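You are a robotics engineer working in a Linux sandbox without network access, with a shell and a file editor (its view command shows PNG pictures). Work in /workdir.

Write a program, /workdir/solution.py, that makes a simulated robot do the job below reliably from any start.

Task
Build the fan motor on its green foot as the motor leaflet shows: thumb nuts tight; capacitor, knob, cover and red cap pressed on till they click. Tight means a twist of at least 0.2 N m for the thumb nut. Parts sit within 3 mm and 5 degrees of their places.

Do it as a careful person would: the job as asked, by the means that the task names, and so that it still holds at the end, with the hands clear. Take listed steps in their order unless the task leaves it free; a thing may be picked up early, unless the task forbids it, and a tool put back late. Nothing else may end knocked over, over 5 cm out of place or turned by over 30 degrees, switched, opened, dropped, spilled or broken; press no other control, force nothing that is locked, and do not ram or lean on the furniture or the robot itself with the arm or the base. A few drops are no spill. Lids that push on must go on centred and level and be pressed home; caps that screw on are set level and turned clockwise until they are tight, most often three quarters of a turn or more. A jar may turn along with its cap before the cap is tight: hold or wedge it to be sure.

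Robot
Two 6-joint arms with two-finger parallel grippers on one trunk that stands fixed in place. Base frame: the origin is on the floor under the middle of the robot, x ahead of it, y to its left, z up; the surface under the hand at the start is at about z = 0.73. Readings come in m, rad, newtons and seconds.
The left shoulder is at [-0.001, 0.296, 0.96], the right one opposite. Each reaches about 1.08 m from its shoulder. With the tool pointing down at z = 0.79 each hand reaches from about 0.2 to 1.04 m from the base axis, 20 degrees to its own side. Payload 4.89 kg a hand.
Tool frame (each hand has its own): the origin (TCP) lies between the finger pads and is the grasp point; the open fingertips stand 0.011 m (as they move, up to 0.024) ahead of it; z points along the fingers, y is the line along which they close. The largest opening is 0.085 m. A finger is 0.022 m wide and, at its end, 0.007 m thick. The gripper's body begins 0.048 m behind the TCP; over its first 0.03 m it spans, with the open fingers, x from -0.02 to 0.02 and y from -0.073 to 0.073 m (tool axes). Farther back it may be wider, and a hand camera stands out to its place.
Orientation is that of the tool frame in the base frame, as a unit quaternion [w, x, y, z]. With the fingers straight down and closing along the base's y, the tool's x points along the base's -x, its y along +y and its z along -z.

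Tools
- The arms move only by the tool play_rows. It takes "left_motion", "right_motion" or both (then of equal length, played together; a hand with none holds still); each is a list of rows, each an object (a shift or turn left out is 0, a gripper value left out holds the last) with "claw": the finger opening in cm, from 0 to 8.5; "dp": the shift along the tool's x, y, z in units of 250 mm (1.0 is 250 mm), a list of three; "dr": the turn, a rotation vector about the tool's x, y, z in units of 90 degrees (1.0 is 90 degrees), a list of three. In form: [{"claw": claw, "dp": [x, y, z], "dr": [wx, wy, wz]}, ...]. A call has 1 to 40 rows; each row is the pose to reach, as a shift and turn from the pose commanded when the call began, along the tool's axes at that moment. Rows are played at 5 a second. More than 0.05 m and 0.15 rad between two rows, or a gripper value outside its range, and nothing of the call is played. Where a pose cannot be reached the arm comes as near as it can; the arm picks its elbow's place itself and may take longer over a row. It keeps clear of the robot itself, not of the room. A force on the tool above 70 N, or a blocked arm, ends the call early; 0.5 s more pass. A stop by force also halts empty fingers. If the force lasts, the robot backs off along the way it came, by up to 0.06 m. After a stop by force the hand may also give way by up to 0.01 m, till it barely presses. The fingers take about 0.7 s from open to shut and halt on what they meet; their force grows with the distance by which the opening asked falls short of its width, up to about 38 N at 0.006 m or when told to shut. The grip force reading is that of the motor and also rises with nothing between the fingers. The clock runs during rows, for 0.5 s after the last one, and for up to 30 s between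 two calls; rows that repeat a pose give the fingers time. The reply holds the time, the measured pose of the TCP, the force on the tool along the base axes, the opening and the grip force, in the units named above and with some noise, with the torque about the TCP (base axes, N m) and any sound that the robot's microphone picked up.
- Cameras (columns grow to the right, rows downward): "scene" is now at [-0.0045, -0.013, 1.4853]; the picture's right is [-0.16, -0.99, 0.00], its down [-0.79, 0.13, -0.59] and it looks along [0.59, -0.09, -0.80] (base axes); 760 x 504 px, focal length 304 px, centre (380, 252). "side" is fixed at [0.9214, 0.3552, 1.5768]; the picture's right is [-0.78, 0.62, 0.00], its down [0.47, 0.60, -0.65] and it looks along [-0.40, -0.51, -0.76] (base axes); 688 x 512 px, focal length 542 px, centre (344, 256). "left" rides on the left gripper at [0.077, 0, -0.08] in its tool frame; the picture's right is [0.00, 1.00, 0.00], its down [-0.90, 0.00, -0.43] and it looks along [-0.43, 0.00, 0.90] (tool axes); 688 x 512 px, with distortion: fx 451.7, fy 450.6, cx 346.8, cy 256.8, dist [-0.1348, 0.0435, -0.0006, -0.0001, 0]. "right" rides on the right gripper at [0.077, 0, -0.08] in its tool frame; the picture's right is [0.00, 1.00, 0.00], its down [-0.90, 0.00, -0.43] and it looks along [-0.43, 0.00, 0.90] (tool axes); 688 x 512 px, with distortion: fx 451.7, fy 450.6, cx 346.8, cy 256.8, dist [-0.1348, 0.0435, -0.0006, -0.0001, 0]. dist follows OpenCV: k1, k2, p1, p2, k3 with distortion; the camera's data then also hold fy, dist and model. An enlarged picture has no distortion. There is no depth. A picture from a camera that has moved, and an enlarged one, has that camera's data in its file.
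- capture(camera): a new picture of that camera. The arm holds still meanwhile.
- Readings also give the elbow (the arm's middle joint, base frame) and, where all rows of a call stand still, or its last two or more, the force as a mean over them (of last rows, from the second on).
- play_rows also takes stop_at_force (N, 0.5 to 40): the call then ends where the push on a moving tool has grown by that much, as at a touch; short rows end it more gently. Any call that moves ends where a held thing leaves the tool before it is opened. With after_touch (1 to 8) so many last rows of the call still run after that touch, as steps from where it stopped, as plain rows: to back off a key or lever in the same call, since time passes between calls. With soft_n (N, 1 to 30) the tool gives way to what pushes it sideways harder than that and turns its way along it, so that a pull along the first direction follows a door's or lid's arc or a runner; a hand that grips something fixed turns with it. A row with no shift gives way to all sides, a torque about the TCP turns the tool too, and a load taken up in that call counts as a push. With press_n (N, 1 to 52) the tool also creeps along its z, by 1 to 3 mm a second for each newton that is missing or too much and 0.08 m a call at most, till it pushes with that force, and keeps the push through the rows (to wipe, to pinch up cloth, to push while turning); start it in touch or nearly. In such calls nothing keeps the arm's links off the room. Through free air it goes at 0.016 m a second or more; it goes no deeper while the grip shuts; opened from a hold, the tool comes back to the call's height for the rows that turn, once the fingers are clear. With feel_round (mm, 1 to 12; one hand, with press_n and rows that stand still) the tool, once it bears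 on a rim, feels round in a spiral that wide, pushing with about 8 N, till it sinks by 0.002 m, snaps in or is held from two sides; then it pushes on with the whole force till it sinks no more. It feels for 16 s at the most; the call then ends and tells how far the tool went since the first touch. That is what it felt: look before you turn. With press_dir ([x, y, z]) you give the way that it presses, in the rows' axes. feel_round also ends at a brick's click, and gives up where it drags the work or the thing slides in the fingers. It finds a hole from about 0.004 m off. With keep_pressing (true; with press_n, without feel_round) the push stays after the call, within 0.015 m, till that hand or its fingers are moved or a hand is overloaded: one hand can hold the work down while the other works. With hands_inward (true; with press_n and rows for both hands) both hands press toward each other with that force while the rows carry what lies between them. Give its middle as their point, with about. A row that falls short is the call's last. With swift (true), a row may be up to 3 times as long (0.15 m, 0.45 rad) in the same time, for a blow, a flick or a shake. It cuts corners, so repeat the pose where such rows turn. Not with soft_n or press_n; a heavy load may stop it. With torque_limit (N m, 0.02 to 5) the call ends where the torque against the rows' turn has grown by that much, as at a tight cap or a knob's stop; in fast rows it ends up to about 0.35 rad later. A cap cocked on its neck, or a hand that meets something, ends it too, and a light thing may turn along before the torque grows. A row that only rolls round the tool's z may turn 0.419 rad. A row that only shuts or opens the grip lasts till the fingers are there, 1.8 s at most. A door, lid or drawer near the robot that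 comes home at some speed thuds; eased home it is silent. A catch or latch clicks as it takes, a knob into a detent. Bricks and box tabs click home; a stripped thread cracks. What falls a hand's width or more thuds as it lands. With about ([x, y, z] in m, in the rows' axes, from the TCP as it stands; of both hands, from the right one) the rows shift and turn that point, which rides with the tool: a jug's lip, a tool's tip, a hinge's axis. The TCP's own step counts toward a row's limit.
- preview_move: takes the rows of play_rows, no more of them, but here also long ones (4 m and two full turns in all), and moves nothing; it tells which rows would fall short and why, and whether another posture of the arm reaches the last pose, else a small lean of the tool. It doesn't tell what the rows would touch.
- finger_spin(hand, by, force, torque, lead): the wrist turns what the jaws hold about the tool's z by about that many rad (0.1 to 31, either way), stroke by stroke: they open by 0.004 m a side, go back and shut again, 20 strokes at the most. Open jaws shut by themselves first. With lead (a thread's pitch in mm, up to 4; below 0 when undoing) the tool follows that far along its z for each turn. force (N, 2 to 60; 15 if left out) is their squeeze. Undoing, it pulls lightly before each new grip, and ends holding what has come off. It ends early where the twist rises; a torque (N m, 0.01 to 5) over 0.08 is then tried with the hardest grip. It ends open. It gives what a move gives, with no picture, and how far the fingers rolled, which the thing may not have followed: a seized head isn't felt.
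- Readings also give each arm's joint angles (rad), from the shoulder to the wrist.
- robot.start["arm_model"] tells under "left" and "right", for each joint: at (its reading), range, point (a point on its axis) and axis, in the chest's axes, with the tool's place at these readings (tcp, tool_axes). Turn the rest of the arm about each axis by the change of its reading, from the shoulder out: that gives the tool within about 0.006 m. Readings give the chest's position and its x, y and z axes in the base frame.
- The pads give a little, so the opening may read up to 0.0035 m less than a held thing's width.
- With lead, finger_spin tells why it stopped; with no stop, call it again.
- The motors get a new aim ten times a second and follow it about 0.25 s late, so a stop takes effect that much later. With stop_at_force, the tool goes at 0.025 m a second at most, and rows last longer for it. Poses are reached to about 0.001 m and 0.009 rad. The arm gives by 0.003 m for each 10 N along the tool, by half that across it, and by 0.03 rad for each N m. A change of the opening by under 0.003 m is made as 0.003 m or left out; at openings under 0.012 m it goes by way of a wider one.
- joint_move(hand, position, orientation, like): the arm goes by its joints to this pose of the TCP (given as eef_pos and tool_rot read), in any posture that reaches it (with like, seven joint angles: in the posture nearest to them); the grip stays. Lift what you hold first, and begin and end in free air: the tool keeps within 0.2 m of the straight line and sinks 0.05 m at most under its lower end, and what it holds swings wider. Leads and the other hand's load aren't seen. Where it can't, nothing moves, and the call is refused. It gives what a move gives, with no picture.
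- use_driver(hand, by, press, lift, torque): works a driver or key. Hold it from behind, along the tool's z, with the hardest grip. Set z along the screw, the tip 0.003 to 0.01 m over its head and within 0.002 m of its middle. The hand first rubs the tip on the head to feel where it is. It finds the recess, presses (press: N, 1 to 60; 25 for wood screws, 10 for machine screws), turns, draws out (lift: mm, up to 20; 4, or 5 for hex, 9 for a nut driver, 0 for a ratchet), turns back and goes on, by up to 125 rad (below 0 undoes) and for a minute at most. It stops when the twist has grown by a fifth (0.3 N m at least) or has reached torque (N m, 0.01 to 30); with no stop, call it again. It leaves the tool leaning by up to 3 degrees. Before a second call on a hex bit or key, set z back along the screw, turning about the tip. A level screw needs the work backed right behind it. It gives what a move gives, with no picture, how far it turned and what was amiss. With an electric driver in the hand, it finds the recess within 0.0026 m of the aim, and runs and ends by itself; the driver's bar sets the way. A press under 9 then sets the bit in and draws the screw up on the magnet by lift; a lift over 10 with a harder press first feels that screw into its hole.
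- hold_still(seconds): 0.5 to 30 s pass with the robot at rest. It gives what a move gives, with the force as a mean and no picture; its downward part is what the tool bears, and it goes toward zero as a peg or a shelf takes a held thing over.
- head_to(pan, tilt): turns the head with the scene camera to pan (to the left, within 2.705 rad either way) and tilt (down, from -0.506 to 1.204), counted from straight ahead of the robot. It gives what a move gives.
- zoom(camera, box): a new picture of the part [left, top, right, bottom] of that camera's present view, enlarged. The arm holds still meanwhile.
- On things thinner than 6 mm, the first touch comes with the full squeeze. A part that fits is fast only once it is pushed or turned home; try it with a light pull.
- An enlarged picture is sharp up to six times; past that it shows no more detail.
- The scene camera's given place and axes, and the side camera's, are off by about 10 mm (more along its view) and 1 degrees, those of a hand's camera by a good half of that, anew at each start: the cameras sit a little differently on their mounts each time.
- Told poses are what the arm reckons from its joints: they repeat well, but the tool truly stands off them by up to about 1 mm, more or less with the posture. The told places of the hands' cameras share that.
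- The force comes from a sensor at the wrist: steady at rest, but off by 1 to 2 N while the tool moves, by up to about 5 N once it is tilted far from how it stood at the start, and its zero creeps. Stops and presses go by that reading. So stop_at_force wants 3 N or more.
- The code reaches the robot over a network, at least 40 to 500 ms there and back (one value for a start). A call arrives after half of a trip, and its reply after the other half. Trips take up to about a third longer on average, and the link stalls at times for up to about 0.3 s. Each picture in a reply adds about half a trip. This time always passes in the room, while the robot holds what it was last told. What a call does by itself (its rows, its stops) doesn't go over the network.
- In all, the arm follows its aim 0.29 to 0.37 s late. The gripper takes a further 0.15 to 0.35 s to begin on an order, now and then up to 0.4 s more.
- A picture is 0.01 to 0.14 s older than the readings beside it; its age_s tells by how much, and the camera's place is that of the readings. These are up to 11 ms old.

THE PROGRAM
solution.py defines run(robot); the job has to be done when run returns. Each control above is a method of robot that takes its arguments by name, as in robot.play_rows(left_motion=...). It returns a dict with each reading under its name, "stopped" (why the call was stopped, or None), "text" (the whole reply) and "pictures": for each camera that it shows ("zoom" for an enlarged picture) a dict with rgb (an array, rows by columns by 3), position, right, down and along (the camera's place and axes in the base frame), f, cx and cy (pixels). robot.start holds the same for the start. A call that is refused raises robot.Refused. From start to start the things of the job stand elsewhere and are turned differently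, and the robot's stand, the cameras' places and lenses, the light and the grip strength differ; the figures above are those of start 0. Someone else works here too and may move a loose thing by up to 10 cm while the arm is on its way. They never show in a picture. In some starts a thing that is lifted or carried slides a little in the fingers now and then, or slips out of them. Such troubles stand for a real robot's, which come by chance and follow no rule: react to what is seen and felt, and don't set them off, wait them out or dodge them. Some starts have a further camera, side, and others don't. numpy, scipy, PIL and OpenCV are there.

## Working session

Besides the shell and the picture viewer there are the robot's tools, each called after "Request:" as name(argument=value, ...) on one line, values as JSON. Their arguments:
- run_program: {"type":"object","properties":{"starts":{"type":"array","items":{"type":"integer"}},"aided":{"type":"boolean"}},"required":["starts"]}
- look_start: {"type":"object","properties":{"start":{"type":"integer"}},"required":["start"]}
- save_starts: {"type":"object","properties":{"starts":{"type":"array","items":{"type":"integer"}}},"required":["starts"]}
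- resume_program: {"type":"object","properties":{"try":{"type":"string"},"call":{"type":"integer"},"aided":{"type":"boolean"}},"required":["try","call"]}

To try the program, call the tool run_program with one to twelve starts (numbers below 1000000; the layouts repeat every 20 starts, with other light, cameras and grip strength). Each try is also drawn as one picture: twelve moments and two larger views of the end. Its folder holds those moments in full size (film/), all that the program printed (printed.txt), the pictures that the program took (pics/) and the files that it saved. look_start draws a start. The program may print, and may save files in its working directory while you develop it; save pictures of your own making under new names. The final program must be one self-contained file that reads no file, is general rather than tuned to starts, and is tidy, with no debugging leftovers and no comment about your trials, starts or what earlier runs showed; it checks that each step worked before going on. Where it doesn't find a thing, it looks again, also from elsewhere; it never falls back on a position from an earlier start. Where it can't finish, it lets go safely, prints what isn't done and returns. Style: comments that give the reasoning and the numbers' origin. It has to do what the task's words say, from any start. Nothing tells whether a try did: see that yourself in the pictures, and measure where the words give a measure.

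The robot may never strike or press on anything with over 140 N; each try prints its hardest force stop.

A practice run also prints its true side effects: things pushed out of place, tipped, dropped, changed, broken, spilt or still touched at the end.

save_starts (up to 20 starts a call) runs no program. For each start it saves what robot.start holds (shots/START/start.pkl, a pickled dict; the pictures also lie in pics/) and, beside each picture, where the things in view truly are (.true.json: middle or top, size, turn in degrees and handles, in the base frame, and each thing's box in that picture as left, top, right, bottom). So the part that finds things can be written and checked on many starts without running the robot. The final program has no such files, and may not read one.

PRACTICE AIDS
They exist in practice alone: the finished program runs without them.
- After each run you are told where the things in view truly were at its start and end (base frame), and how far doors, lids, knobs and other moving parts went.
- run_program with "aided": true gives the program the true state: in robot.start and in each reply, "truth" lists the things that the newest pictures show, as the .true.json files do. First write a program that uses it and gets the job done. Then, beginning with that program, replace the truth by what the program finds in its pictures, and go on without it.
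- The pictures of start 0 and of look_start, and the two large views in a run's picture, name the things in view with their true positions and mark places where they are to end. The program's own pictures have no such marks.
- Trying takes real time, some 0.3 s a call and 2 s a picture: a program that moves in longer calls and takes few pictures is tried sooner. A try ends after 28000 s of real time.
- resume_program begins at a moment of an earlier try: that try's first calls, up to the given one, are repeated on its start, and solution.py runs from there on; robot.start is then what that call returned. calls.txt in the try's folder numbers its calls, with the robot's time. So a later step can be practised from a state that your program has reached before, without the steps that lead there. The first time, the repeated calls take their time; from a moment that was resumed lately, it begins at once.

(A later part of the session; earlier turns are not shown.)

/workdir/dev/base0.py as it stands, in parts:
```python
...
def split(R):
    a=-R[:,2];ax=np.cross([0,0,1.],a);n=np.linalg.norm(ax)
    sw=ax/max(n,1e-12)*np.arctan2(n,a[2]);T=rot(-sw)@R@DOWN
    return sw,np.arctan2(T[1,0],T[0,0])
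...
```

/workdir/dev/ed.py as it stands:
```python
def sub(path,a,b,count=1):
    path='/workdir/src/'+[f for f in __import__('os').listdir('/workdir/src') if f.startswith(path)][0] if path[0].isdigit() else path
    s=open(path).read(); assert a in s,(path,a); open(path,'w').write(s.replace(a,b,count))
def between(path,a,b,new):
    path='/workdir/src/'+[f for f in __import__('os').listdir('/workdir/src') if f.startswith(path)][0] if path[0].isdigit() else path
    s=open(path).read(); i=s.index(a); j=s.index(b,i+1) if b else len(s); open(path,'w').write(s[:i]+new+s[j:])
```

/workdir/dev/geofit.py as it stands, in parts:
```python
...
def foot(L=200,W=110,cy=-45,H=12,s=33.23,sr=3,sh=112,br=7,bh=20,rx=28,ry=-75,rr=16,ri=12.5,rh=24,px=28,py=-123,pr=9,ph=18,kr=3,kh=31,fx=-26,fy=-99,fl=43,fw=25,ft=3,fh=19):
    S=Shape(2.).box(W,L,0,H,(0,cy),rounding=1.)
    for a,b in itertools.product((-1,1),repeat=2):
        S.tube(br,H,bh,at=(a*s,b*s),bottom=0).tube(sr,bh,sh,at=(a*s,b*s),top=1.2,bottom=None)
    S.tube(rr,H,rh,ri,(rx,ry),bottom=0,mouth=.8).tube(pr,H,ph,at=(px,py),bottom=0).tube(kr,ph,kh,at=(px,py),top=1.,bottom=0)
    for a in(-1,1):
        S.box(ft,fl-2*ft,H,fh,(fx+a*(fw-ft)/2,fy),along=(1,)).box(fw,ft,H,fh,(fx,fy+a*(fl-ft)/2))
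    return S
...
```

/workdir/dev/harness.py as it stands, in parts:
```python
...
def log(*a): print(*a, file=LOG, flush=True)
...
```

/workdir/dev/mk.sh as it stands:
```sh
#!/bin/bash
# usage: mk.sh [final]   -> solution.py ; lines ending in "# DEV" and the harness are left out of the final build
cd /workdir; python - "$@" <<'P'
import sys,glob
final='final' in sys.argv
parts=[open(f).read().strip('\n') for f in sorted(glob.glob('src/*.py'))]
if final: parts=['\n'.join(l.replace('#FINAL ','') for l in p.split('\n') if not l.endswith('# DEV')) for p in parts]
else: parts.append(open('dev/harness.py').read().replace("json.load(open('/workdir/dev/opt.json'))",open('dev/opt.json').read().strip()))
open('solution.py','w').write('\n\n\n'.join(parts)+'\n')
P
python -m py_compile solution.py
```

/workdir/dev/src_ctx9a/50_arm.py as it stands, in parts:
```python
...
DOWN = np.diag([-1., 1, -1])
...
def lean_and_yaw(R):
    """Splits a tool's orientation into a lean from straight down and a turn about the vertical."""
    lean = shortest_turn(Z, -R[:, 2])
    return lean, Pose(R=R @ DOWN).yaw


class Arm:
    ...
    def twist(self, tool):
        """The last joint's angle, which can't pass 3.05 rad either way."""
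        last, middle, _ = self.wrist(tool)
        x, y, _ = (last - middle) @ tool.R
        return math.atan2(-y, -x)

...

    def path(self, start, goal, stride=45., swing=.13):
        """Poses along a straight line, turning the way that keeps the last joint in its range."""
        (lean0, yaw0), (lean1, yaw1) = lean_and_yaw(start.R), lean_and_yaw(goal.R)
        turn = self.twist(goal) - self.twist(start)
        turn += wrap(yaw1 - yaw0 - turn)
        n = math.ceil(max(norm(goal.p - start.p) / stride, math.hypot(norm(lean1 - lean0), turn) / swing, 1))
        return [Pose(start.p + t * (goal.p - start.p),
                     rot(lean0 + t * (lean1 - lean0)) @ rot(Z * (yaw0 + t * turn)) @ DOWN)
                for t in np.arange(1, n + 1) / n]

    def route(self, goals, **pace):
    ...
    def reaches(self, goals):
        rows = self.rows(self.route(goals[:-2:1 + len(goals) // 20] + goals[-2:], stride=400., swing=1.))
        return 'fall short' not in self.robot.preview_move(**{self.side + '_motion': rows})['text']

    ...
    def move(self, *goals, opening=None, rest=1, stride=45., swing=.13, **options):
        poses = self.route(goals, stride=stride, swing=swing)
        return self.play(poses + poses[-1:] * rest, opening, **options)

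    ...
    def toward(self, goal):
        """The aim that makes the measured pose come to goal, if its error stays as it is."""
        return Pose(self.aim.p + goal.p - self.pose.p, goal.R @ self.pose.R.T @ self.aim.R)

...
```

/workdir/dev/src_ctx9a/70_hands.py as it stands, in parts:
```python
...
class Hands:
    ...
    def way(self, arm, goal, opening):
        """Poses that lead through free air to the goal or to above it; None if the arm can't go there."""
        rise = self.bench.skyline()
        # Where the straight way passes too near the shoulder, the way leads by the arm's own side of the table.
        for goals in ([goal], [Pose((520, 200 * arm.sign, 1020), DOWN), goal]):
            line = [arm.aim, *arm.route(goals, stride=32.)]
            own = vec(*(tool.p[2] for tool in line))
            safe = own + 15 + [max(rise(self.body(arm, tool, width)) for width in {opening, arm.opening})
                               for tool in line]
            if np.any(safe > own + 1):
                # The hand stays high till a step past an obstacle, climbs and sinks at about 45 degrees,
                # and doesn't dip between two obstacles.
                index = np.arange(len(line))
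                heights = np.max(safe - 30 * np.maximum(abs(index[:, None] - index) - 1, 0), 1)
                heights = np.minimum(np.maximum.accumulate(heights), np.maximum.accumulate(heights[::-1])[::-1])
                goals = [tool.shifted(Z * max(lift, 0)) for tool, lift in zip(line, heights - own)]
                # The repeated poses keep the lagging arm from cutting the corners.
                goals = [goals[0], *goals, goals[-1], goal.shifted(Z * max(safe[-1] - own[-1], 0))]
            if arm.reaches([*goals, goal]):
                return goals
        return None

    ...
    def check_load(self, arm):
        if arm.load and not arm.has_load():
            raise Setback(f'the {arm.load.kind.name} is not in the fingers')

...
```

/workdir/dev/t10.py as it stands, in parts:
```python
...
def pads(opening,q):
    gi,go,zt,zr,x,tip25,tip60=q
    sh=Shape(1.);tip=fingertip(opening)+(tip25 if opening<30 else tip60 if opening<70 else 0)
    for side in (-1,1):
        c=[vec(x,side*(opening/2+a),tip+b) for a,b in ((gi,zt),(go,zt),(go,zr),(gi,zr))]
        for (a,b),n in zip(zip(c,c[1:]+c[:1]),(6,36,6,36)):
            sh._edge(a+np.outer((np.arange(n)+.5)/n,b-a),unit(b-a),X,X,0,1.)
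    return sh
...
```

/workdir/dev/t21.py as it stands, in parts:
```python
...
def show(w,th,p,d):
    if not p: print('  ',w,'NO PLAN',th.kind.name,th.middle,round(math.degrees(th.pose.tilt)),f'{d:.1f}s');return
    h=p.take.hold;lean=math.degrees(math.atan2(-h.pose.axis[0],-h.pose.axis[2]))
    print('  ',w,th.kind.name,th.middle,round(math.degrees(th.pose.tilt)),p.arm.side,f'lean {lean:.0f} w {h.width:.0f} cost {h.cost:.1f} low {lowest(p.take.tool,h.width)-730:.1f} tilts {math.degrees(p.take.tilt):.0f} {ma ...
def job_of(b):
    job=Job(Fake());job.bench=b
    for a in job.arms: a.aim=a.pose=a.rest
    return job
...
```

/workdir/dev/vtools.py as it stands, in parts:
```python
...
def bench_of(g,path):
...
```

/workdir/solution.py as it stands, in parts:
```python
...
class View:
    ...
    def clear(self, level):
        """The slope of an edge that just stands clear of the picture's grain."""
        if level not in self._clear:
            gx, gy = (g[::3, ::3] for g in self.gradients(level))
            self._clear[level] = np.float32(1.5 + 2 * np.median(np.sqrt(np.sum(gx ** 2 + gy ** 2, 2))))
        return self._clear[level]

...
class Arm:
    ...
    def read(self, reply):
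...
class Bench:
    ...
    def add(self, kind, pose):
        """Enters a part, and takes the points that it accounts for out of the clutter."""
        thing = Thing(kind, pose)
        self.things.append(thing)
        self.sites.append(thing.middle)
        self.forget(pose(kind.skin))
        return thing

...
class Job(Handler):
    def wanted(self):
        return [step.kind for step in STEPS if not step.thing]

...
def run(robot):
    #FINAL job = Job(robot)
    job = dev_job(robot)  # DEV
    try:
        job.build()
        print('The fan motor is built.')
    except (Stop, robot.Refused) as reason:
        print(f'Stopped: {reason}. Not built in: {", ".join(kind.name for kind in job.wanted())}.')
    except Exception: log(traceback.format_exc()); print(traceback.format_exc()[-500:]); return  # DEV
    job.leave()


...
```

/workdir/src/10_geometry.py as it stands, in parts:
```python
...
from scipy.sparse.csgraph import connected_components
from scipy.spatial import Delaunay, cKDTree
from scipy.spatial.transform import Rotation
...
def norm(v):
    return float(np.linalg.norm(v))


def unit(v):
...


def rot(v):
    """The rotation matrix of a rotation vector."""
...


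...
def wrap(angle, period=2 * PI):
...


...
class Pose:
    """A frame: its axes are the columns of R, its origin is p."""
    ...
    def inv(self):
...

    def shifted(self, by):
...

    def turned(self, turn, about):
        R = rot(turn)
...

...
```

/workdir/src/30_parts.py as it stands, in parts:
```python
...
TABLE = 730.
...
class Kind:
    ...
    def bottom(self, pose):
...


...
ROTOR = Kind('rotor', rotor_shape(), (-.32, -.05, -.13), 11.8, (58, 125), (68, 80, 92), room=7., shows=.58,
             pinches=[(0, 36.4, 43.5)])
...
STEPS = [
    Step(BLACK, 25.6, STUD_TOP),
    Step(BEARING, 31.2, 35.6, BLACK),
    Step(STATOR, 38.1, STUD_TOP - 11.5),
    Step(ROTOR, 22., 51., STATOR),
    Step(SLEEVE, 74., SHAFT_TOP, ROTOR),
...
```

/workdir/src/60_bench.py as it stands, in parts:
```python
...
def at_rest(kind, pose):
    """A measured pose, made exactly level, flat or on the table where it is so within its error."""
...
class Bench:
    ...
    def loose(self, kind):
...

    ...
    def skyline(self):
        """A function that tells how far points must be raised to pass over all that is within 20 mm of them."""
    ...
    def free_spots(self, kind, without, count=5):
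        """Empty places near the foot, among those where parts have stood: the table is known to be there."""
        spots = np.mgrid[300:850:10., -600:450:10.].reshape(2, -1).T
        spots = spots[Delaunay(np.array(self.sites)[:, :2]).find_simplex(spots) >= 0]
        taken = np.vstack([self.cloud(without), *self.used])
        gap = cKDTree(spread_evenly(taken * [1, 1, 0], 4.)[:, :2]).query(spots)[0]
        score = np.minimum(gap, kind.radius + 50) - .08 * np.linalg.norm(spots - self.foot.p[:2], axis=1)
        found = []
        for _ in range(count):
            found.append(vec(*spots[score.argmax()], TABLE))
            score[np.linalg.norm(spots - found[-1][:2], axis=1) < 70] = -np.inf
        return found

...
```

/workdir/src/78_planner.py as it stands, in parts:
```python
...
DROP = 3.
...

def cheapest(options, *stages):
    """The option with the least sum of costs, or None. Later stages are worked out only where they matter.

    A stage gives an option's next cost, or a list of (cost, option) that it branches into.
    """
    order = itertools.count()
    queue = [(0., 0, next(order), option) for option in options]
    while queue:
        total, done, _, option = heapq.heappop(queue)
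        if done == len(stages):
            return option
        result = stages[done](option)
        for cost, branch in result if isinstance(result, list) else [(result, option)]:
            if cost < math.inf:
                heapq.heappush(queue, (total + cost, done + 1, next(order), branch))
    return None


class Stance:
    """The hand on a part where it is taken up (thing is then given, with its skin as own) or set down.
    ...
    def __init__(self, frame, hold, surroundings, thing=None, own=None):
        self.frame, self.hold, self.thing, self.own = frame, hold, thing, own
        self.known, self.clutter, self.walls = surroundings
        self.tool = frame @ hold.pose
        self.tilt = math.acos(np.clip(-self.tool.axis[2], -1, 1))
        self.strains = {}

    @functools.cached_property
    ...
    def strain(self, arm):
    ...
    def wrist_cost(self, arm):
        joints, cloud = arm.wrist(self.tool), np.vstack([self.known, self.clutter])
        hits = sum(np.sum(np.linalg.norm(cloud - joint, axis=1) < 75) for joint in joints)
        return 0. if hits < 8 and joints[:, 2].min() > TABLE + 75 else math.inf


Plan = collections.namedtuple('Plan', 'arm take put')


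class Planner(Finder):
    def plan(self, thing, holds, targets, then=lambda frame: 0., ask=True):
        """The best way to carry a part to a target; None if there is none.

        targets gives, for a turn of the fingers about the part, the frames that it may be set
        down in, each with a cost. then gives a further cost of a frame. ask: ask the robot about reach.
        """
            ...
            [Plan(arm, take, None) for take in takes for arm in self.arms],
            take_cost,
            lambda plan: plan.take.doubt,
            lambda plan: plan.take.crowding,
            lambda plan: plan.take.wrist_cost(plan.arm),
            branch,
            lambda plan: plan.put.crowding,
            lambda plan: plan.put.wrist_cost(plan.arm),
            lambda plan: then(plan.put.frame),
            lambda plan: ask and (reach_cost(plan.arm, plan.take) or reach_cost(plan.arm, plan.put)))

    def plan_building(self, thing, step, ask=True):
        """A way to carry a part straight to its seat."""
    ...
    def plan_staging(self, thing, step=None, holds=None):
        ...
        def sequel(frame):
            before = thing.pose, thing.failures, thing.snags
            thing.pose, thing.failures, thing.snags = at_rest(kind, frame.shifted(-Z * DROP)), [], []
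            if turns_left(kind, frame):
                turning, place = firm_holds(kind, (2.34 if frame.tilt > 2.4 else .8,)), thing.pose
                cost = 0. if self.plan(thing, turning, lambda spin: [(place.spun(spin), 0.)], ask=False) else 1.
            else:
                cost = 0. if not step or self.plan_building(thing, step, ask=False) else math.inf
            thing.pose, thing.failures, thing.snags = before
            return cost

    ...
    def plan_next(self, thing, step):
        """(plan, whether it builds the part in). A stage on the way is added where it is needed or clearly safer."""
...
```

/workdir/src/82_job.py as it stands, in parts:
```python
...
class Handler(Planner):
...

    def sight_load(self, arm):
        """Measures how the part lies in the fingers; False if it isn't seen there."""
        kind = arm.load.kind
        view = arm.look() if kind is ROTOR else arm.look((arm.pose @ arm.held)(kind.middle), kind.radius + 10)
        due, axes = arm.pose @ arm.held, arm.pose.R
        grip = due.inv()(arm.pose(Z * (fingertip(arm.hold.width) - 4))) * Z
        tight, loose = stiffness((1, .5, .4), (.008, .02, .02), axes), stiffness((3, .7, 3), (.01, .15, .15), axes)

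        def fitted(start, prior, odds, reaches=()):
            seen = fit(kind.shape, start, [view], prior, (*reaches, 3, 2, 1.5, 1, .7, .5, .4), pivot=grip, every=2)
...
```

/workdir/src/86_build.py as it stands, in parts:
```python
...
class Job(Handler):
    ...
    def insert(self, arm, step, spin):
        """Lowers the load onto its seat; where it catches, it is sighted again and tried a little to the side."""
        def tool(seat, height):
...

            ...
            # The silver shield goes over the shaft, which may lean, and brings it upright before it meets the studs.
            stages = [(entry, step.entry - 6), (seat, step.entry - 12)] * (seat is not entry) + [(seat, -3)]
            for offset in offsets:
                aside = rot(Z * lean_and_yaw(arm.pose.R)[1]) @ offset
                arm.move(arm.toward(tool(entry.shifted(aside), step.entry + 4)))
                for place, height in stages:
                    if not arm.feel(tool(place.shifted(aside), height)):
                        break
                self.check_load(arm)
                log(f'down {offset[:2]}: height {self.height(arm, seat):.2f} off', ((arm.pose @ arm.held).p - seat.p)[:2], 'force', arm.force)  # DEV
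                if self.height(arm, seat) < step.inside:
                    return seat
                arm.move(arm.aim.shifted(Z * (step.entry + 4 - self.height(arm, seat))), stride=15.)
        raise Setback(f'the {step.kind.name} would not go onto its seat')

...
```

```bash
cd /workdir && cp -r src dev/src_ctx10a && grep -n "Delaunay" src/* && python - <<'E'
import sys;sys.path.insert(0,'dev')
from ed import *
sub('50','''    def path(self, start, goal, stride=45., swing=.13):
        """Poses along a straight line, turning the way that keeps the last joint in its range."""
        (lean0, yaw0), (lean1, yaw1) = lean_and_yaw(start.R), lean_and_yaw(goal.R)
        turn = self.twist(goal) - self.twist(start)
        turn += wrap(yaw1 - yaw0 - turn)
        n = math.ceil(max(norm(goal.p - start.p) / stride, math.hypot(norm(lean1 - lean0), turn) / swing, 1))
        return [Pose(start.p + t * (goal.p - start.p),
                     rot(lean0 + t * (lean1 - lean0)) @ rot(Z * (yaw0 + t * turn)) @ DOWN)
                for t in np.arange(1, n + 1) / n]
''','''    def path(self, start, goal, stride=45., swing=.13, plumb=False):
        """Poses along a straight line, turning the way that keeps the last joint in its range.

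        plumb: the lean goes round with the turn, so that a load that hangs straight down stays so.
        """
        (lean0, yaw0), (lean1, yaw1) = lean_and_yaw(start.R), lean_and_yaw(goal.R)
        turn = self.twist(goal) - self.twist(start)
        turn += wrap(yaw1 - yaw0 - turn)
        along = Z * turn * plumb
        lean1 = rot(-along) @ lean1
        n = math.ceil(max(norm(goal.p - start.p) / stride, math.hypot(norm(lean1 - lean0), turn) / swing, 1))
        return [Pose(start.p + t * (goal.p - start.p),
                     rot(rot(t * along) @ (lean0 + t * (lean1 - lean0))) @ rot(Z * (yaw0 + t * turn)) @ DOWN)
                for t in np.arange(1, n + 1) / n]
''')
sub('70','''        rise = self.bench.skyline()
        # Where the straight way passes too near the shoulder, the way leads by the arm's own side of the table.
        for goals in ([goal], [Pose((520, 200 * arm.sign, 1020), DOWN), goal]):
''','''        rise = self.bench.skyline()
        # Where the straight way passes too near the shoulder, the way leads by the arm's own side of the table.
        ways = [[goal], [Pose((520, 200 * arm.sign, 1020), DOWN), goal]]
        if arm.load and arm.load.kind is ROTOR:
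            # Held aslant, the rotor's core would pull the shaft round between the pads.
            ways.insert(0, arm.path(arm.aim, goal, 300., .39, plumb=True))
        for goals in ways:
''')
sub('78','''def cheapest(options''','''def raising(pose):
    """Poses that stand a lying rotor up about its core, with its lower end kept 2 mm over where it lay."""
    about, floor = unit(np.cross(pose.axis, Z)), ROTOR.bottom(pose) + 2
    frames = [pose.turned(about * angle, pose(Z * 28)) for angle in np.linspace(0, pose.tilt, 14)[1:]]
    return [frame.shifted(Z * (floor - ROTOR.bottom(frame))) for frame in frames]


def cheapest(options''')
sub('78','''        return 0. if hits < 8 and joints[:, 2].min() > TABLE + 75 else math.inf
''','''        return 0. if hits < 8 and joints[:, 2].min() > TABLE + 75 else math.inf

    def raised(self, arm):
        """The frames that stand a lying rotor up, as far as the arm has room and reach for them."""
        def free(frame):
            stance = Stance(frame, self.hold, (self.known, self.clutter, self.walls))
            return stance.strain(arm) < math.inf and stance.crowding + stance.wrist_cost(arm) < .5

        if arm not in self.raises:
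            self.raises[arm] = list(itertools.takewhile(free, raising(self.frame)))
        return self.raises[arm]
''')
sub('78','''        self.strains = {}
''','''        self.strains, self.raises = {}, {}
''')
sub('78','''Plan = collections.namedtuple('Plan', 'arm take put')
''','''class Plan(collections.namedtuple('Plan', 'arm take put')):
    def stands_rotor_up(self):
        return self.take.thing.kind is ROTOR and self.take.frame.tilt > .3 > self.put.frame.tilt

    def sag(self):
        """The cost of the tilt with which the rotor leaves the table: level, its 0.24 N m are all the pads bear."""
        if not self.stands_rotor_up():
            return 0.
        return 3 * math.sin([self.take.frame, *self.take.raised(self.arm)][-1].tilt) ** 2
''')
sub('78','''            lambda plan: then(plan.put.frame),
''','''            Plan.sag,
            lambda plan: then(plan.put.frame),
''')
sub('78','''                cost = 0. if not step or self.plan_building(thing, step, ask=False) else math.inf
''','''                building = step and self.plan_building(thing, step, ask=False)
                cost = building.sag() if building else math.inf if step else 0.
''')
sub('82','''        self.check_load(arm)
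        # The heaviest part''','''        self.check_load(arm)
        if plan.stands_rotor_up():
            self.stand_up(arm, len(plan.take.raised(arm)))
        # The heaviest part''')
sub('82','''    def sight_load(self, arm):
''','''    def stand_up(self, arm, steps):
        """Tilts the rotor up before it is lifted: if it swings in the fingers meanwhile, the table catches it."""
        tools = [arm.toward(frame @ arm.held.inv()) for frame in raising(arm.pose @ arm.held)[:steps]]
        while tools and not arm.reaches(tools):
            tools = tools[:-2]
        log('stand up', steps, len(tools))  # DEV
        if tools:
            # The rotor's weight and the tilt change the force's reading by up to 9 N.
            arm.move(*tools, stop_at_force=15.)
            self.check_load(arm)

    def sight_load(self, arm):
''')
sub('60','''        spots = spots[Delaunay(np.array(self.sites)[:, :2]).find_simplex(spots) >= 0]
''','''        sides = ConvexHull(np.array(self.sites)[:, :2]).equations
        inset = -np.max(spots @ sides[:, :2].T + sides[:, 2], 1)
        spots, inset = spots[inset >= 0], inset[inset >= 0]
''')
sub('60','''        score = np.minimum(gap, kind.radius + 50) - .08 * np.linalg.norm(spots - self.foot.p[:2], axis=1)
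''','''        # Well within them, a part that rolls is less likely to get to the table's edge.
        score = (np.minimum(gap, kind.radius + 50) + .15 * np.minimum(inset, 100)
                 - .08 * np.linalg.norm(spots - self.foot.p[:2], axis=1))
''')
sub('10','Delaunay','ConvexHull')
E
grep -n "import" src/10_geometry.py; grep -n "Delaunay" src/* dev/harness.py
cat > dev/t51.py <<'E'
# rotor plans with raising on state_3 of runs:  t51.py RUN.START ...
import sys;sys.path.insert(0,'dev')
from t21 import *
for a in sys.argv[1:]:
    r,s=a.split('.');b=bench_of(G,'runs/%03d_start%s/state_3.pkl'%(int(r),s));job=job_of(b);print(a)
    st=STEPS[3];th=b.loose(ROTOR)[0]
    for i in range(3):
        t=time.time();p,once=job.plan_next(th,st);show('build' if once else 'stage',th,p,time.time()-t)
        if once:
            arm=p.arm;fr=p.take.raised(arm) if p.stands_rotor_up() else [];print('      raised',len(fr),'sag %.2f'%p.sag())
            if fr:
                held=p.take.hold.pose.inv();A=(fr[-1]@p.take.hold.pose).shifted(Z*25);B=p.put.tool.shifted(Z*110)
                for plumb in (False,True):
                    path=arm.path(A,B,300.,.39,plumb);print('      tilts',[round(math.degrees((t@held).tilt)) for t in path],'strain %.2f'%max(arm.strain(t) for t in path),'twist',[round(arm.twist(t),1) for t in path][::2])
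            break
        th.pose=at_rest(ROTOR,p.put.frame.shifted(-Z*DROP));b.used.append(th.middle)
E
python dev/t51.py 30.92 30.91 30.68 28.72 28.71 28.48 24.52 24.51 24.28 23.31 23.32
```

```text
src/10_geometry.py:21:from scipy.spatial import Delaunay, cKDTree
src/60_bench.py:152:        spots = spots[Delaunay(np.array(self.sites)[:, :2]).find_simplex(spots) >= 0]
10:import collections
11:import contextlib
12:import functools
13:import heapq
14:import itertools
15:import math
17:import cv2
18:import numpy as np
19:from scipy.sparse import coo_matrix
20:from scipy.sparse.csgraph import connected_components
21:from scipy.spatial import ConvexHull, cKDTree
22:from scipy.spatial.transform import Rotation
30.92
   stage rotor [509.3  89.4 751.7] 90 left lean 90 w 44 cost 1.9 low 9.8 tilts 14 14 crowd 0.44 0.00 16.0s
   build rotor [330.    0.  751.7] 90 right lean -36 w 12 cost 0.6 low 6.4 tilts 54 36 crowd 0.00 0.00 1.2s
      raised 13 sag 0.00
      tilts [8, 14, 17, 17, 14, 8, 0] strain 0.15 twist [1.4, 0.7, 0.1, -0.5]
      tilts [0, 0, 0, 0, 0, 0] strain 0.29 twist [1.4, 0.6, -0.1]
30.91
   stage rotor [777.9  49.9 751.7] 90 right lean 111 w 44 cost 1.9 low 4.8 tilts 24 24 crowd 1.03 0.00 34.9s
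   build rotor [500.   70.  751.7] 90 left lean -46 w 12 cost 0.8 low 6.2 tilts 44 46 crowd 0.00 0.00 1.2s
      raised 13 sag 0.00
      tilts [6, 9, 9, 6, 0] strain 0.04 twist [0.9, 0.3, -0.2]
      tilts [0, 0, 0, 0] strain 0.03 twist [0.8, 0.1]
30.68
   build rotor [594.1 152.2 751.7] 90 left lean -56 w 12 cost 1.0 low 3.7 tilts 37 56 crowd 0.44 0.18 4.0s
      raised 13 sag 0.00
      tilts [10, 16, 18, 16, 10, 0] strain 0.37 twist [-0.4, 0.3, 1.2]
      tilts [0, 0, 0, 0, 0] strain 0.47 twist [-0.3, 0.5, 1.8]
28.72
   stage rotor [509.6  88.7 751.7] 90 left lean 90 w 44 cost 1.6 low 6.9 tilts 14 14 crowd 0.34 0.00 11.4s
   build rotor [330.    0.  751.7] 90 right lean -36 w 12 cost 0.6 low 6.4 tilts 54 36 crowd 0.00 0.00 1.1s
      raised 13 sag 0.00
      tilts [8, 14, 17, 17, 14, 8, 0] strain 0.15 twist [1.4, 0.7, 0.1, -0.5]
      tilts [0, 0, 0, 0, 0, 0] strain 0.29 twist [1.4, 0.6, -0.1]
28.71
   stage rotor [778.1  48.6 751.7] 90 right lean 111 w 44 cost 1.6 low 6.5 tilts 24 24 crowd 1.10 0.00 34.1s
   build rotor [430.   50.  751.7] 90 left lean -36 w 12 cost 0.6 low 6.4 tilts 54 36 crowd 0.06 0.00 1.1s
      raised 13 sag 0.00
      tilts [4, 5, 4, 0] strain 0.05 twist [1.0, 0.3]
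      tilts [0, 0, 0] strain 0.04 twist [0.9, 0.0]
28.48
   build rotor [593.3 150.9 751.7] 90 left lean -56 w 12 cost 1.0 low 3.7 tilts 37 56 crowd 0.34 0.18 4.1s
      raised 13 sag 0.00
      tilts [10, 17, 19, 17, 10, 0] strain 0.36 twist [-0.4, 0.3, 1.2]
      tilts [0, 0, 0, 0, 0] strain 0.47 twist [-0.3, 0.5, 1.8]
24.52
   stage rotor [509.   89.1 751.7] 90 left lean 90 w 44 cost 1.6 low 6.9 tilts 14 14 crowd 0.27 0.00 11.2s
   build rotor [330.  -10.  751.7] 90 right lean -36 w 12 cost 0.6 low 6.4 tilts 54 36 crowd 0.00 0.00 1.2s
      raised 13 sag 0.00
      tilts [8, 14, 17, 17, 14, 8, 0] strain 0.16 twist [1.5, 0.8, 0.1, -0.5]
      tilts [0, 0, 0, 0, 0, 0] strain 0.31 twist [1.5, 0.6, -0.1]
24.51
   stage rotor [777.9  49.7 751.7] 90 right lean 111 w 44 cost 1.6 low 6.5 tilts 24 24 crowd 1.07 0.00 35.0s
   build rotor [460.  150.  751.7] 90 left lean -46 w 12 cost 0.8 low 6.2 tilts 44 46 crowd 0.00 0.00 2.2s
      raised 13 sag 0.00
      tilts [6, 9, 9, 6, 0] strain 0.10 twist [0.8, 0.3, -0.2]
      tilts [0, 0, 0, 0] strain 0.12 twist [0.7, 0.1]
24.28
   build rotor [594.  151.2 751.7] 90 left lean -56 w 12 cost 1.0 low 3.7 tilts 37 56 crowd 0.24 0.18 4.5s
      raised 13 sag 0.00
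      tilts [10, 17, 19, 17, 10, 0] strain 0.36 twist [-0.4, 0.3, 1.2]
      tilts [0, 0, 0, 0, 0] strain 0.46 twist [-0.3, 0.5, 1.8]
23.31
   stage rotor [777.4  49.8 751.7] 90 left lean 90 w 12 cost 1.0 low 11.0 tilts 30 30 crowd 0.84 0.00 53.0s
   build rotor [690.  -70.  751.7] 90 right lean -36 w 12 cost 0.6 low 6.4 tilts 54 36 crowd 0.00 0.00 2.0s
      raised 13 sag 0.00
      tilts [4, 5, 4, 0] strain 0.09 twist [-1.3, -0.7]
      tilts [0, 0, 0] strain 0.08 twist [-1.2, -0.4]
23.32
   stage rotor [508.9  89.1 751.7] 90 left lean 90 w 44 cost 1.6 low 6.9 tilts 14 14 crowd 0.26 0.00 11.2s
   build rotor [350.   40.  751.7] 90 right lean -36 w 12 cost 0.6 low 6.4 tilts 54 36 crowd 0.00 0.00 1.2s
      raised 13 sag 0.00
      tilts [11, 19, 24, 26, 24, 19, 11, 0] strain 0.18 twist [1.9, 1.1, 0.5, -0.2]
      tilts [0, 0, 0, 0, 0, 0, 0] strain 0.19 twist [1.9, 1.1, 0.3, -0.5]
```

```bash
cd /workdir && python - <<'E'
import sys;sys.path.insert(0,'dev')
from ed import *
sub('78','''            else:
                building = step and self.plan_building(thing, step, ask=False)
                cost = building.sag() if building else math.inf if step else 0.
''','''            elif step:
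                building = self.plan_building(thing, step, ask=False)
                cost = building.sag() if building else math.inf
            else:
                cost = 0.
''')
E
echo '{"resume":"030_start92/state_3.pkl","cap":900,"last":4}' > dev/opt.json; dev/mk.sh
```

```text
(no output)
```

Request:
resume_program(try="runs/030_start92", call=157)

```text
start 92: the program ran to its end; ended at 417 s after 91 calls; force stops 0; side effects: none; picture: runs/031_start92/film.png
truly, at the start (base frame, m): black end shield middle [0.378, 0.036, 0.742], turned -98.0 degrees; ball bearing middle [0.324, -0.119, 0.735], turned -81.0 degrees; wound stator middle [0.325, 0.169, 0.751], turned 1.0 degrees; rotor middle [0.51, 0.089, 0.751], turned -98.0 degrees; shaft sleeve middle [0.463, -0.27, 0.745], turned 104.0 degrees; ball bearing middle [0.399, -0.38, 0.745], turned 17.0 degrees; silver end shield middle [0.487, 0.148, 0.751], turned 177.0 degrees; dust collar middle [0.323, -0.386, 0.734], turned 64.0 degrees; fan wheel middle [0.663, 0.186, 0.74], turned 72.0 degrees; terminal block middle [0.402, -0.124, 0.738], turned 60.0 degrees; thumb nut middle [0.543, -0.316, 0.747], turned -107.0 degrees; thumb nut middle [0.669, -0.323, 0.737], turned -57.0 degrees; thumb nut middle [0.402, -0.211, 0.737], turned -73.0 degrees; thumb nut middle [0.33, -0.302, 0.737], turned -161.0 degrees; shaft cap middle [0.586, -0.434, 0.746], turned -170.0 degrees; capacitor middle [0.546, -0.466, 0.749], turned 8.0 degrees
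truly, at the end (base frame, m): black end shield middle [0.51, -0.06, 0.768], turned -180.0 degrees; wound stator middle [0.51, -0.06, 0.789], turned -91.0 degrees; rotor middle [0.511, -0.06, 0.814], turned 34.0 degrees; shaft sleeve middle [0.512, -0.06, 0.809], turned 134.0 degrees; ball bearing middle [0.399, -0.38, 0.745], turned 17.0 degrees; silver end shield middle [0.487, 0.148, 0.751], turned 177.0 degrees; dust collar middle [0.323, -0.386, 0.734], turned 64.0 degrees; fan wheel middle [0.663, 0.186, 0.74], turned 72.0 degrees; terminal block middle [0.402, -0.124, 0.738], turned 60.0 degrees; thumb nut middle [0.543, -0.316, 0.747], turned -107.0 degrees; thumb nut middle [0.669, -0.323, 0.737], turned -57.0 degrees; thumb nut middle [0.402, -0.211, 0.737], turned -73.0 degrees; thumb nut middle [0.33, -0.302, 0.737], turned -161.0 degrees; shaft cap middle [0.586, -0.434, 0.746], turned -170.0 degrees; capacitor middle [0.546, -0.466, 0.749], turned 8.0 degrees; terminal cover middle [0.484, -0.443, 0.751], turned -88.0 degrees
The fan motor is built.
```

```bash
cd /workdir && sed -n '/PLAN build rotor/,/after:/p' runs/031_start92/log.txt | cut -c1-200
```

```text
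PLAN build rotor left lean -36 width 11.8 cost 0.62 tip 72.6 crowd 0.00 0.00 doubt 0.0
    take [304.01 -14.55 759.68] lean [ 27.13 -47.24] yaw -150.1 
    put [504.41 -56.14 844.87] lean [-17.86 -30.71] yaw -30.2
#202 [383s +6.3] play_rows {} L n=24 claw=2.58 t=345.1 p=[239.5 -52.1 812.1] f=[0.6, 1.2, -0.6] tq=[-0.1, 0.01, -0.1] w=25.5 g=0.1
#203 [385s +1.2] zoom left
hover: merit 1.01 colour 0.95 flip [180] moved [ 0.15  0.19 -0.04] [384.52  31.79 751.69] lean [ 44.84 -78.01] yaw 29.9
#204 [387s +1.8] play_rows {} L n=2 claw=-1.00 t=346.6 p=[250.3 -44.2 803.7] f=[0.3, 1.2, -0.2] tq=[-0.11, 0.0, -0.11] w=25.5 g=0.0
#205 [391s +4.3] play_rows {'stop_at_force': 6.0} L n=3 claw=-1.00 t=350.6 p=[304.5 -15.5 759.8] f=[0.4, 1.1, -0.7] tq=[-0.09, -0.04, -0.11] w=25.5 g=0.0
at grasp: err [ 0.11 -0.87  0.51]
#206 [394s +2.9] play_rows {} L n=2 claw=0.00 t=352.3 p=[304.4 -15.4 759.7] f=[-0.1, 1.5, -0.6] tq=[-0.04, 0.0, 0.0] w=11.5 g=32.7
stand up 13 13
#208 [404s +9.8] play_rows {'stop_at_force': 15.0} L n=14 claw=-1.00 t=357.8 p=[368.7  21.6 824.2] f=[-1.1, -0.5, -3.5] tq=[0.07, -0.16, 0.01] w=11.5 g=32.4
#209 [406s +2.3] play_rows {'stop_at_force': 12.0} L n=1 claw=-1.00 t=358.8 p=[368.4  21.3 832.2] f=[-0.4, -0.3, -3.2] tq=[0.07, -0.08, -0.01] w=11.5 g=32.6
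#210 [409s +2.9] play_rows {} L n=3 claw=-1.00 t=360.2 p=[368.1  21.7 849. ] f=[-0.6, 0.0, -1.9] tq=[0.08, -0.01, -0.01] w=11.5 g=33.3
#212 [420s +10.7] play_rows {} L n=30 claw=-1.00 t=367.1 p=[504.1 -56.2 958.3] f=[0.1, 0.5, -3.4] tq=[-0.1, 0.0, -0.07] w=11.5 g=32.5
#213 [422s +1.4] zoom left
in hand: merit 1.00 [0.41 0.37 0.27 0.37 0.44 0.39 0.39 0.37 0.25 0.22 0.38 0.36] shift [14.42 -0.18 20.8 ] turn [-0.    0.05  0.12]
#215 [433s +2.8] play_rows {} L n=8 claw=-1.00 t=372.5 p=[504.1 -56.5 952.5] f=[-0.1, 0.9, -2.7] tq=[-0.12, 0.04, -0.08] w=11.5 g=32.7
#216 [438s +5.5] play_rows {'stop_at_force': 6.0} L n=2 claw=-1.00 t=375.1 p=[503.9 -55.2 910.5] f=[-0.1, 0.8, -2.2] tq=[-0.1, 0.05, -0.06] w=11.5 g=33.1
#217 [440s +1.7] zoom left
in hand: merit 1.13 [1.13 1.   0.34 0.36 0.99 0.39] shift [-0.19  0.08 -0.13] turn [ 0.01  0.4  -0.04]
#218 [442s +1.5] zoom left
foot: support 0.56 shift [-0.68  1.1  -0.48] now [510.61 -59.05 729.73] lean [-0. -0.] yaw -0.1
#219 [444s +2.1] zoom left
mate: support 0.57 top moved [ 0.31 -0.1   0.14] off [ 0.31 -0.1  57.54]
#220 [446s +1.6] play_rows {} L n=2 claw=-1.00 t=377.5 p=[503.2 -55.2 903.5] f=[0.3, 0.5, -2.3] tq=[-0.05, 0.1, -0.08] w=11.5 g=32.8
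#221 [451s +5.3] play_rows {'stop_at_force': 6.0} L n=2 claw=-1.00 t=379.9 p=[503.6 -55.3 871.1] f=[0.3, 0.2, -2.4] tq=[-0.02, 0.07, -0.04] w=11.5 g=32.5
       stopped in row 2 (left hand): the force on the tool changed by as much as was asked; the commanded pose now lies on the row's line, as far along as the tool got
down [0. 0.]: height 1.73 off [ 0.58 -0.38] force [ 0.3  0.2 -2.4]
#222 [455s +3.3] play_rows {} L n=2 claw=1.78 t=381.3 p=[503.6 -55.3 871.2] f=[-0.1, 0.4, 0.6] tq=[-0.07, 0.01, -0.05] w=17.9 g=0.0
#223 [457s +2.8] play_rows {} L n=6 claw=-1.00 t=383.3 p=[503.7 -55.1 924.8] f=[0.4, 0.9, 0.7] tq=[-0.13, 0.06, -0.12] w=17.9 g=0.2
#224 [459s +1.5] zoom left
after: merit 1.29 rel. seat [-0.8  -0.61  0.49] tilt 0.5
```

```bash
cd /workdir && echo '{"setbacks":7}' > dev/opt.json; dev/mk.sh final; awk 'length>120' solution.py; sed -n '1,60p' solution.py; sed -n '/^BLACK = /,/^# ------/p' solution.py; cat src/74_finder.py | grep -v '# DEV'
```

```text
"""Builds the fan motor on its green foot, in the order of the leaflet.

The hand cameras first find the foot, which also tells the errors of their mounts, and map the table.
Parts are found and measured by fitting models of their edges to the pictures. Each part is then taken
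with the hold that has most room, by way of a free spot if it lies badly. It is measured again in the
fingers, lowered onto its seat by feel, pressed till it clicks or screwed till it is tight, and checked
in a picture. A part that slips out or has been moved is looked for, and taken up again.
"""

import collections
import contextlib
import functools
import heapq
import itertools
import math

import cv2
import numpy as np
from scipy.sparse import coo_matrix
from scipy.sparse.csgraph import connected_components
from scipy.spatial import ConvexHull, cKDTree
from scipy.spatial.transform import Rotation

# Lengths are in mm, angles in rad and forces in N; readings are converted as they come in.
X, Y, Z = np.eye(3)
PI = math.pi


# ---------------------------------------------------------------------------------------------
# Geometry
# ---------------------------------------------------------------------------------------------

def vec(*values):
    return np.array(values, float)


def first(pair):
    return pair[0]


def norm(v):
    return float(np.linalg.norm(v))


def unit(v):
    return v / np.maximum(np.linalg.norm(v, axis=-1, keepdims=True), 1e-12)


def rot(v):
    """The rotation matrix of a rotation vector."""
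    return cv2.Rodrigues(np.asarray(v, float))[0]


def rotvec(R):
    return Rotation.from_matrix(R).as_rotvec()


def heading(angle):
    return vec(math.cos(angle), math.sin(angle), 0)

BLACK = Kind('black end shield', shield_shape(24, (0, 5)).tube(20.45, 5, 10, 16.5, mouth=.8, bottom=None)
             .tube(20.45, 0, 5, 7, top=.2), (-.82, -.04, -.12), 40.9, (0, 10), (3,), PI / 2, turns(4), 1.6, shows=.55,
             pinches=[(39.5, 15, 5.)])
# The silver shield's boss is held best across eight flats.
SILVER = Kind('silver end shield', shield_shape(32, (29, 32)).tube(20.56, 21, 32, 7, mouth=None)
              .tube(12.9, 32, 42, 6.9, bottom=None), (-.31, -.06, -.15), 25.8, (32, 42), (33.5,), PI / 2,
              turns(8) + PI / 8, pinches=[(39.5, 18, 5.), (39, 4, 6.)])
STATOR = Kind('stator', stator_shape(), (-.51, .08, .02), 81.2, (11.5, 29.6), (15, 20), PI / 2, turns(4), 1.9, True,
              shows=.49, pinches=[(30.3, 22, 20.6)])
ROTOR = Kind('rotor', rotor_shape(), (-.32, -.05, -.13), 11.8, (58, 125), (68, 80, 92), room=7., shows=.58,
             pinches=[(0, 36.4, 43.5)])
BEARING = Kind('bearing', bearing_shape(), (-.13, .03, -.08), 31.9, (0, 10), (2.5, 5.5), plain=True, shows=.74)
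SLEEVE = Kind('sleeve', Shape(1.).tube(9.8, 0, 10.5, 6.55), (-.34, .07, .28), 19.6, (0, 10.5), (3, 5.5), plain=True)
NUT = Kind('thumb nut', nut_shape(), (-.34, .07, .32), 24.5, (5.1, 14), (6,), shows=.65)
KNOB = Kind('knob', knob_shape(), (-.58, -.04, -.12), 24.4, (0, 13), (3, 6))
CAPACITOR = Kind('capacitor', capacitor_shape(), (.09, -.11, -.24), 25.1, (18, 50), (26, 33), shows=.78)
TERMINAL = Kind('terminal block', terminal_shape(), (.25, -.06, -.11), 18.1, (0, 15.5), (8,), PI, turns(2), shows=.72)
COVER = Kind('cover', cover_shape(), (-.22, .07, .46), 32.6, (0, 20), (8, 13), PI, turns(2), shows=.78)
COLLAR = Kind('collar', Shape(1.).tube(15.1, 0, 7.6, 6.37), (.31, -.08, -.19), 30.2, (0, 7.6), (2,), plain=True,
              shows=.74)
FAN = Kind('fan', fan_shape(), (-.07, -.38, -.54), 26, (15.6, 20), (16,), 2 * PI / 5, plain=True)
CAP = Kind('red cap', cap_shape(), (-.24, .39, .13), 22.1, (0, 9.6), (2.5,))
LONG = ROTOR, CAPACITOR


class Step:
    """One part to build in.

    seat: its place in the foot's frame. entry: how far above that it first meets its mate, which
    is the foot or a part built in before. inside: how far above its seat it is past all that it
    can catch on; from there it drops, clicks or is screwed home.
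    """

    def __init__(self, kind, z, entry, mate=None, at=(0, 0), yaw=0., finish=None, inside=5.):
        self.kind, self.seat, self.entry = kind, upright((*at, z), yaw), entry - z
        self.inside = {'click': self.entry - .8, 'screw': 8.}.get(finish, min(inside, self.entry - 2.5))
        self.mate, self.finish, self.thing = mate, finish, None


TIGHT = .2
SHAFT_TOP = 147.
# The leaflet's order. Each height is the sum of the parts underneath. The nuts go on crosswise.
STEPS = [
    Step(BLACK, 25.6, STUD_TOP),
    Step(BEARING, 31.2, 35.6, BLACK),
    Step(STATOR, 38.1, STUD_TOP - 11.5),
    Step(ROTOR, 22., 51., STATOR),
    Step(SLEEVE, 74., SHAFT_TOP, ROTOR),
    Step(BEARING, 84.3, SHAFT_TOP, ROTOR),
    Step(SILVER, 67.8, SHAFT_TOP - 21, ROTOR, inside=3.5),
    *(Step(NUT, 100., STUD_TOP, at=STUDS[k], finish='screw') for k in (0, 2, 1, 3)),
    Step(KNOB, 21., 33.7, at=SPINDLE, finish='click'),
    Step(CAPACITOR, PLATE, 27.8, at=RING, finish='click'),
    Step(TERMINAL, PLATE, 21.8, at=FRAME, yaw=PI / 2),
    Step(COVER, PLATE, 32., at=FRAME, yaw=PI / 2, finish='click'),
    Step(COLLAR, 110., SHAFT_TOP, ROTOR),
    Step(FAN, 118., SHAFT_TOP, ROTOR, yaw=-PI / 2),
    Step(CAP, 138., SHAFT_TOP, ROTOR, finish='click'),
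]


# ---------------------------------------------------------------------------------------------
# ---------------------------------------------------------------------------------------------
# Finding the foot and the parts
# ---------------------------------------------------------------------------------------------

class Finder(Hands):
    def shoot(self, arm, eye, at):
        """A picture from high above all things; if the arm falls short, it shows nearly as much."""
        R = DOWN @ rot(Y * (.445 - math.atan2(at[0] - eye[0], eye[2] - at[2])))
        arm.move(Pose(eye - R @ CAMERA.p, R), rest=2, opening=85)
        return arm.look()

    def rise(self, arm):
        """Brings an arm up to the height of the overviews, with the other one out of its way."""
        self.use(arm)
        if arm.aim.p[2] < 1050:
            self.park(arm)

    def overviews(self, arm, forward=0.):
        self.rise(arm)
        return [self.shoot(arm, vec(x + forward, y * arm.sign - 80, 1330), vec(x + 330, y * arm.sign - 80, TABLE))
                for x, y in ((400, 410), (470, 245), (410, 85))]

    def close_views(self, arm, plate):
        """The foot with the hand turned four ways, which tells the camera's error from the foot's place."""
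        views, at = [], plate.p + Z * 45
        for yaw in (-2.2, -1., 1., 2.2):
            R = rot(Z * yaw) @ DOWN
            arm.move(Pose(at - R @ CAMERA(Z * 390), R), rest=2)
            views.append(arm.look(at, 115))
        return views

    def sweep(self, arm, plate):
        """Pictures of this arm's side of the table, staggered so that edges of all directions shift between them."""
        self.rise(arm)
        views = []
        for i, y in enumerate((90, 240) if arm.sign > 0 else (-70, -220, -370)):
            for j in (0, 1, 2)[::(-1) ** i]:
                at = plate.p + (160 * j - 110 + 35 * (-1) ** i * arm.sign, y + 25 * (-1) ** j, 0)
                eye = vec(np.clip(at[0] - 40, 290 + 35 * (i % 2), 720 - 35 * (i % 2)), at[1], 1150)
                views.append(self.shoot(arm, eye, at))
        return views

    def adjust(self, arm, views, plate):
        """Sets the camera's mount from views of the foot; gives the foot's pose, or None if they don't agree."""
        views = [view for view in views if view.inside(view.project(plate.p)[0], 60)]
        best = 0., None, None
        guesses = [vec(0, 0, 0), *(9 * sign * axis for axis in (Z, X, Y) for sign in (1, -1))]
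        for guess, yaw in itertools.product(guesses, (0, PI)):
            foot, mount = calibrate(views, plate.spun(yaw) @ PLATE_MIDDLE.inv(), Pose(guess),
                                    (18, 14, 12, 10, 8, 6, 5, 4, 3, 3, 2, 2, 1.5, 1, .7, .5, .5))
            quality = support(FOOT, foot, views)
            views[-1].camera = views[-1].told @ mount
            pads = support(PADS, views[-1].tool, views[-1:], reach=.3)
            best = max(best, (quality + .2 * pads, foot, mount), key=first)
            if quality > .48 and pads > .7:
                break
        for view in views:
            view.shed()
        if best[0] < .45:
            return None
        arm.mount = best[2]
        return best[1]

    def get_bearings(self):
        """Finds the foot, and by it the errors of both hand cameras; gives the pictures of the table."""
        for arm in self.arms:
            arm.move(Pose((*arm.aim.p[:2], 1100), DOWN), arm.rest, opening=85)
        for forward in (0, 120, -80):
            views = [view for arm in self.arms[::-1] for view in self.overviews(arm, forward)]
            plate, feet = find_foot(views), []
            for arm in self.arms if plate else []:
                self.rise(arm)
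                close = self.close_views(arm, plate)
                views += self.sweep(arm, plate)
                feet.append(self.adjust(arm, close + [view for view in views if view.arm is arm], plate))
            if feet and all(feet):
                break
        else:
            raise Setback('the green foot was not found')
        self.bench.foot = upright((*(feet[0].p + feet[1].p)[:2] / 2, TABLE), feet[0].yaw)
        table = self.bench.foot(np.mgrid[-200:200:5., -450:250:5., 0:1].reshape(3, -1).T)
        for arm, foot in zip(self.arms, feet):
            arm.bias = self.bench.foot.p - foot.p
            arm.aim, arm.pose = arm.aim.shifted(arm.bias), arm.pose.shifted(arm.bias)
            own = [view for view in views if view.arm is arm]
            for view in own:
                arm.place(view)
            arm.wood = np.median(np.vstack([colours_at(view, table) for view in own]), 0)
        return views

    def find_foot_again(self):
        """Finds the foot afresh, with what is built on it."""
        bench, assembly = self.bench, self.bench.assembly()
        views = self.views_round(bench.foot.p + Z * 40, 220)
        plate = find_foot(views) if views else None
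        starts = [bench.foot] + [plate.spun(yaw) @ PLATE_MIDDLE.inv() for yaw in (0, PI) if plate]
        prior = stiffness((30, 30, .5), (1e-4, 1e-4, .3))
        fits = [fit(assembly, start, views, prior, (12, 8, 6, 4, 3, 2, 1.5, 1, .7), every=2) for start in starts]
        bench.move_foot(max([bench.foot, *fits], key=lambda foot: support(assembly, foot, views)))

    def take_stock(self, wanted, views=None):
        """Maps the whole table afresh and enters all the wanted parts that it can find."""
        bench = self.bench
        plate = bench.foot @ PLATE_MIDDLE
        views = views or [view for arm in self.arms for view in self.overviews(arm) + self.sweep(arm, plate)]
        low, high = bench.foot.p + (-300, -630, 0), bench.foot.p + (450, 400, 70)
        survey = Survey(views, low, high, TABLE + 300)
        bench.things = [thing for thing in bench.things if thing.built]
        bench.map_clutter(survey)
        missing = bench.identify(survey, wanted)
        if missing:
            survey = Survey(views, low, high, known=bench.blockers(bench.foot.p, reach=math.inf))
        for kind in missing:
            self.pick_out(kind, survey, 7)

    def pick_out(self, kind, survey, visits):
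        """Goes to the places where a survey hints at a part, and enters it if close pictures show it."""
        return next(filter(None, (self.examine(kind, at) for at in survey.suspects(kind, self.bench)[:visits])), None)

    def examine(self, kind, at):
        """Looks from all sides for a part near a point, in any attitude; enters and gives it, or None."""
        bench, reach = self.bench, 1.5 * kind.radius + 9
        views, merit, pose = self.views_round(at, reach), 0., None
        if len(views) > 1:
            step = float(np.clip(kind.radius / 15, 1, 2))
            survey = Survey(views, at - reach, at + reach, step=step, known=bench.blockers(at))
            merit, pose = survey.best_fit(kind, bench)
        if merit < .55:
            bench.searched.append((kind, at))
            return None
        thing = bench.add(kind, at_rest(kind, pose))
        thing.examined = True
        return thing

    def search(self, kind, near):
        """Looks for a part that isn't where it was: it may have rolled, or been moved by up to 100 mm."""
        bench = self.bench
        thing = self.examine(kind, near)
        if not thing:
            at, reach = vec(*near[:2], TABLE + 10), 125 + kind.radius
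            views = self.views_round(at, reach)
            if len(views) > 2:
                survey = Survey(views, at - reach, at + reach, known=bench.blockers(at, reach=2 * reach))
                bench.map_clutter(survey)
                thing = self.pick_out(kind, survey, 4)
        return thing
```

```bash
cd /workdir && python - <<'E'
import sys;sys.path.insert(0,'dev')
from ed import *
sub('86','''    except (Stop, robot.Refused) as reason:
        print(f'Stopped: {reason}. Not built in: {", ".join(kind.name for kind in job.wanted())}.')
    except Exception: log(traceback.format_exc()); print(traceback.format_exc()[-500:]); return  # DEV
''','''    except Exception as reason:
        # Whatever ends the work, the hands still have to let go and get clear.
        log(traceback.format_exc())  # DEV
        if not isinstance(reason, (Stop, robot.Refused)): print(traceback.format_exc()[-500:]); return  # DEV
        print(f'Stopped: {reason}. Not built in: {", ".join(kind.name for kind in job.wanted())}.')
''')
E
dev/mk.sh final; tail -32 solution.py; grep -n "log(\|dbg\|OPT\|DEV\|open(\|pickle" solution.py; python - <<'E'
import ast,builtins
src=open('/workdir/solution.py').read();t=ast.parse(src)
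defs=set(dir(builtins));used={}
for n in ast.walk(t):
    if isinstance(n,(ast.FunctionDef,ast.ClassDef)): defs.add(n.name)
    elif isinstance(n,ast.arg): defs.add(n.arg)
    elif isinstance(n,ast.alias): defs.add((n.asname or n.name).split('.')[0])
    elif isinstance(n,ast.ExceptHandler) and n.name: defs.add(n.name)
    elif isinstance(n,ast.Name):
        if isinstance(n.ctx,ast.Store): defs.add(n.id)
        else: used[n.id]=used.get(n.id,0)+1
attrs={n.attr for n in ast.walk(t) if isinstance(n,ast.Attribute) and isinstance(n.ctx,ast.Load)}
print('undefined',set(used)-defs)
print('unused',[d for d in defs-set(dir(builtins)) if d not in used and d not in attrs])
print('unused attrs',{n.attr for n in ast.walk(t) if isinstance(n,ast.Attribute) and isinstance(n.ctx,ast.Store)}-attrs)
E
cp solution.py dev/final_a.py; cp -r src dev/src_ctx10b
```

```text
                # A measurement that has nothing to go by ends in a ValueError.
                print(f'Setback: {setback}.')
                setbacks += 1
            if step.thing:
                return
            if setbacks == 12:
                break
        raise Stop(f'the {step.kind.name} could not be built in')

    def build(self):
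        self.take_stock(self.wanted(), self.get_bearings())
        for step in STEPS:
            self.do(step)

    def leave(self):
        """Sets down what is still held, and takes the hands away."""
        for arm in self.arms:
            with contextlib.suppress(Setback, self.robot.Refused):
                if arm.load:
                    self.empty(arm)
                self.park(arm)


def run(robot):
    job = Job(robot)
    try:
        job.build()
        print('The fan motor is built.')
    except Exception as reason:
        # Whatever ends the work, the hands still have to let go and get clear.
        print(f'Stopped: {reason}. Not built in: {", ".join(kind.name for kind in job.wanted())}.')
    job.leave()
1027:    return np.log(rgb.astype(np.float32) + 12) @ np.float32([[.33, .7, .35], [.34, -.7, .35], [.33, 0, -.7]])
undefined set()
unused ['_', '__call__', 'run', '__init__', '__matmul__']
unused attrs set()
```

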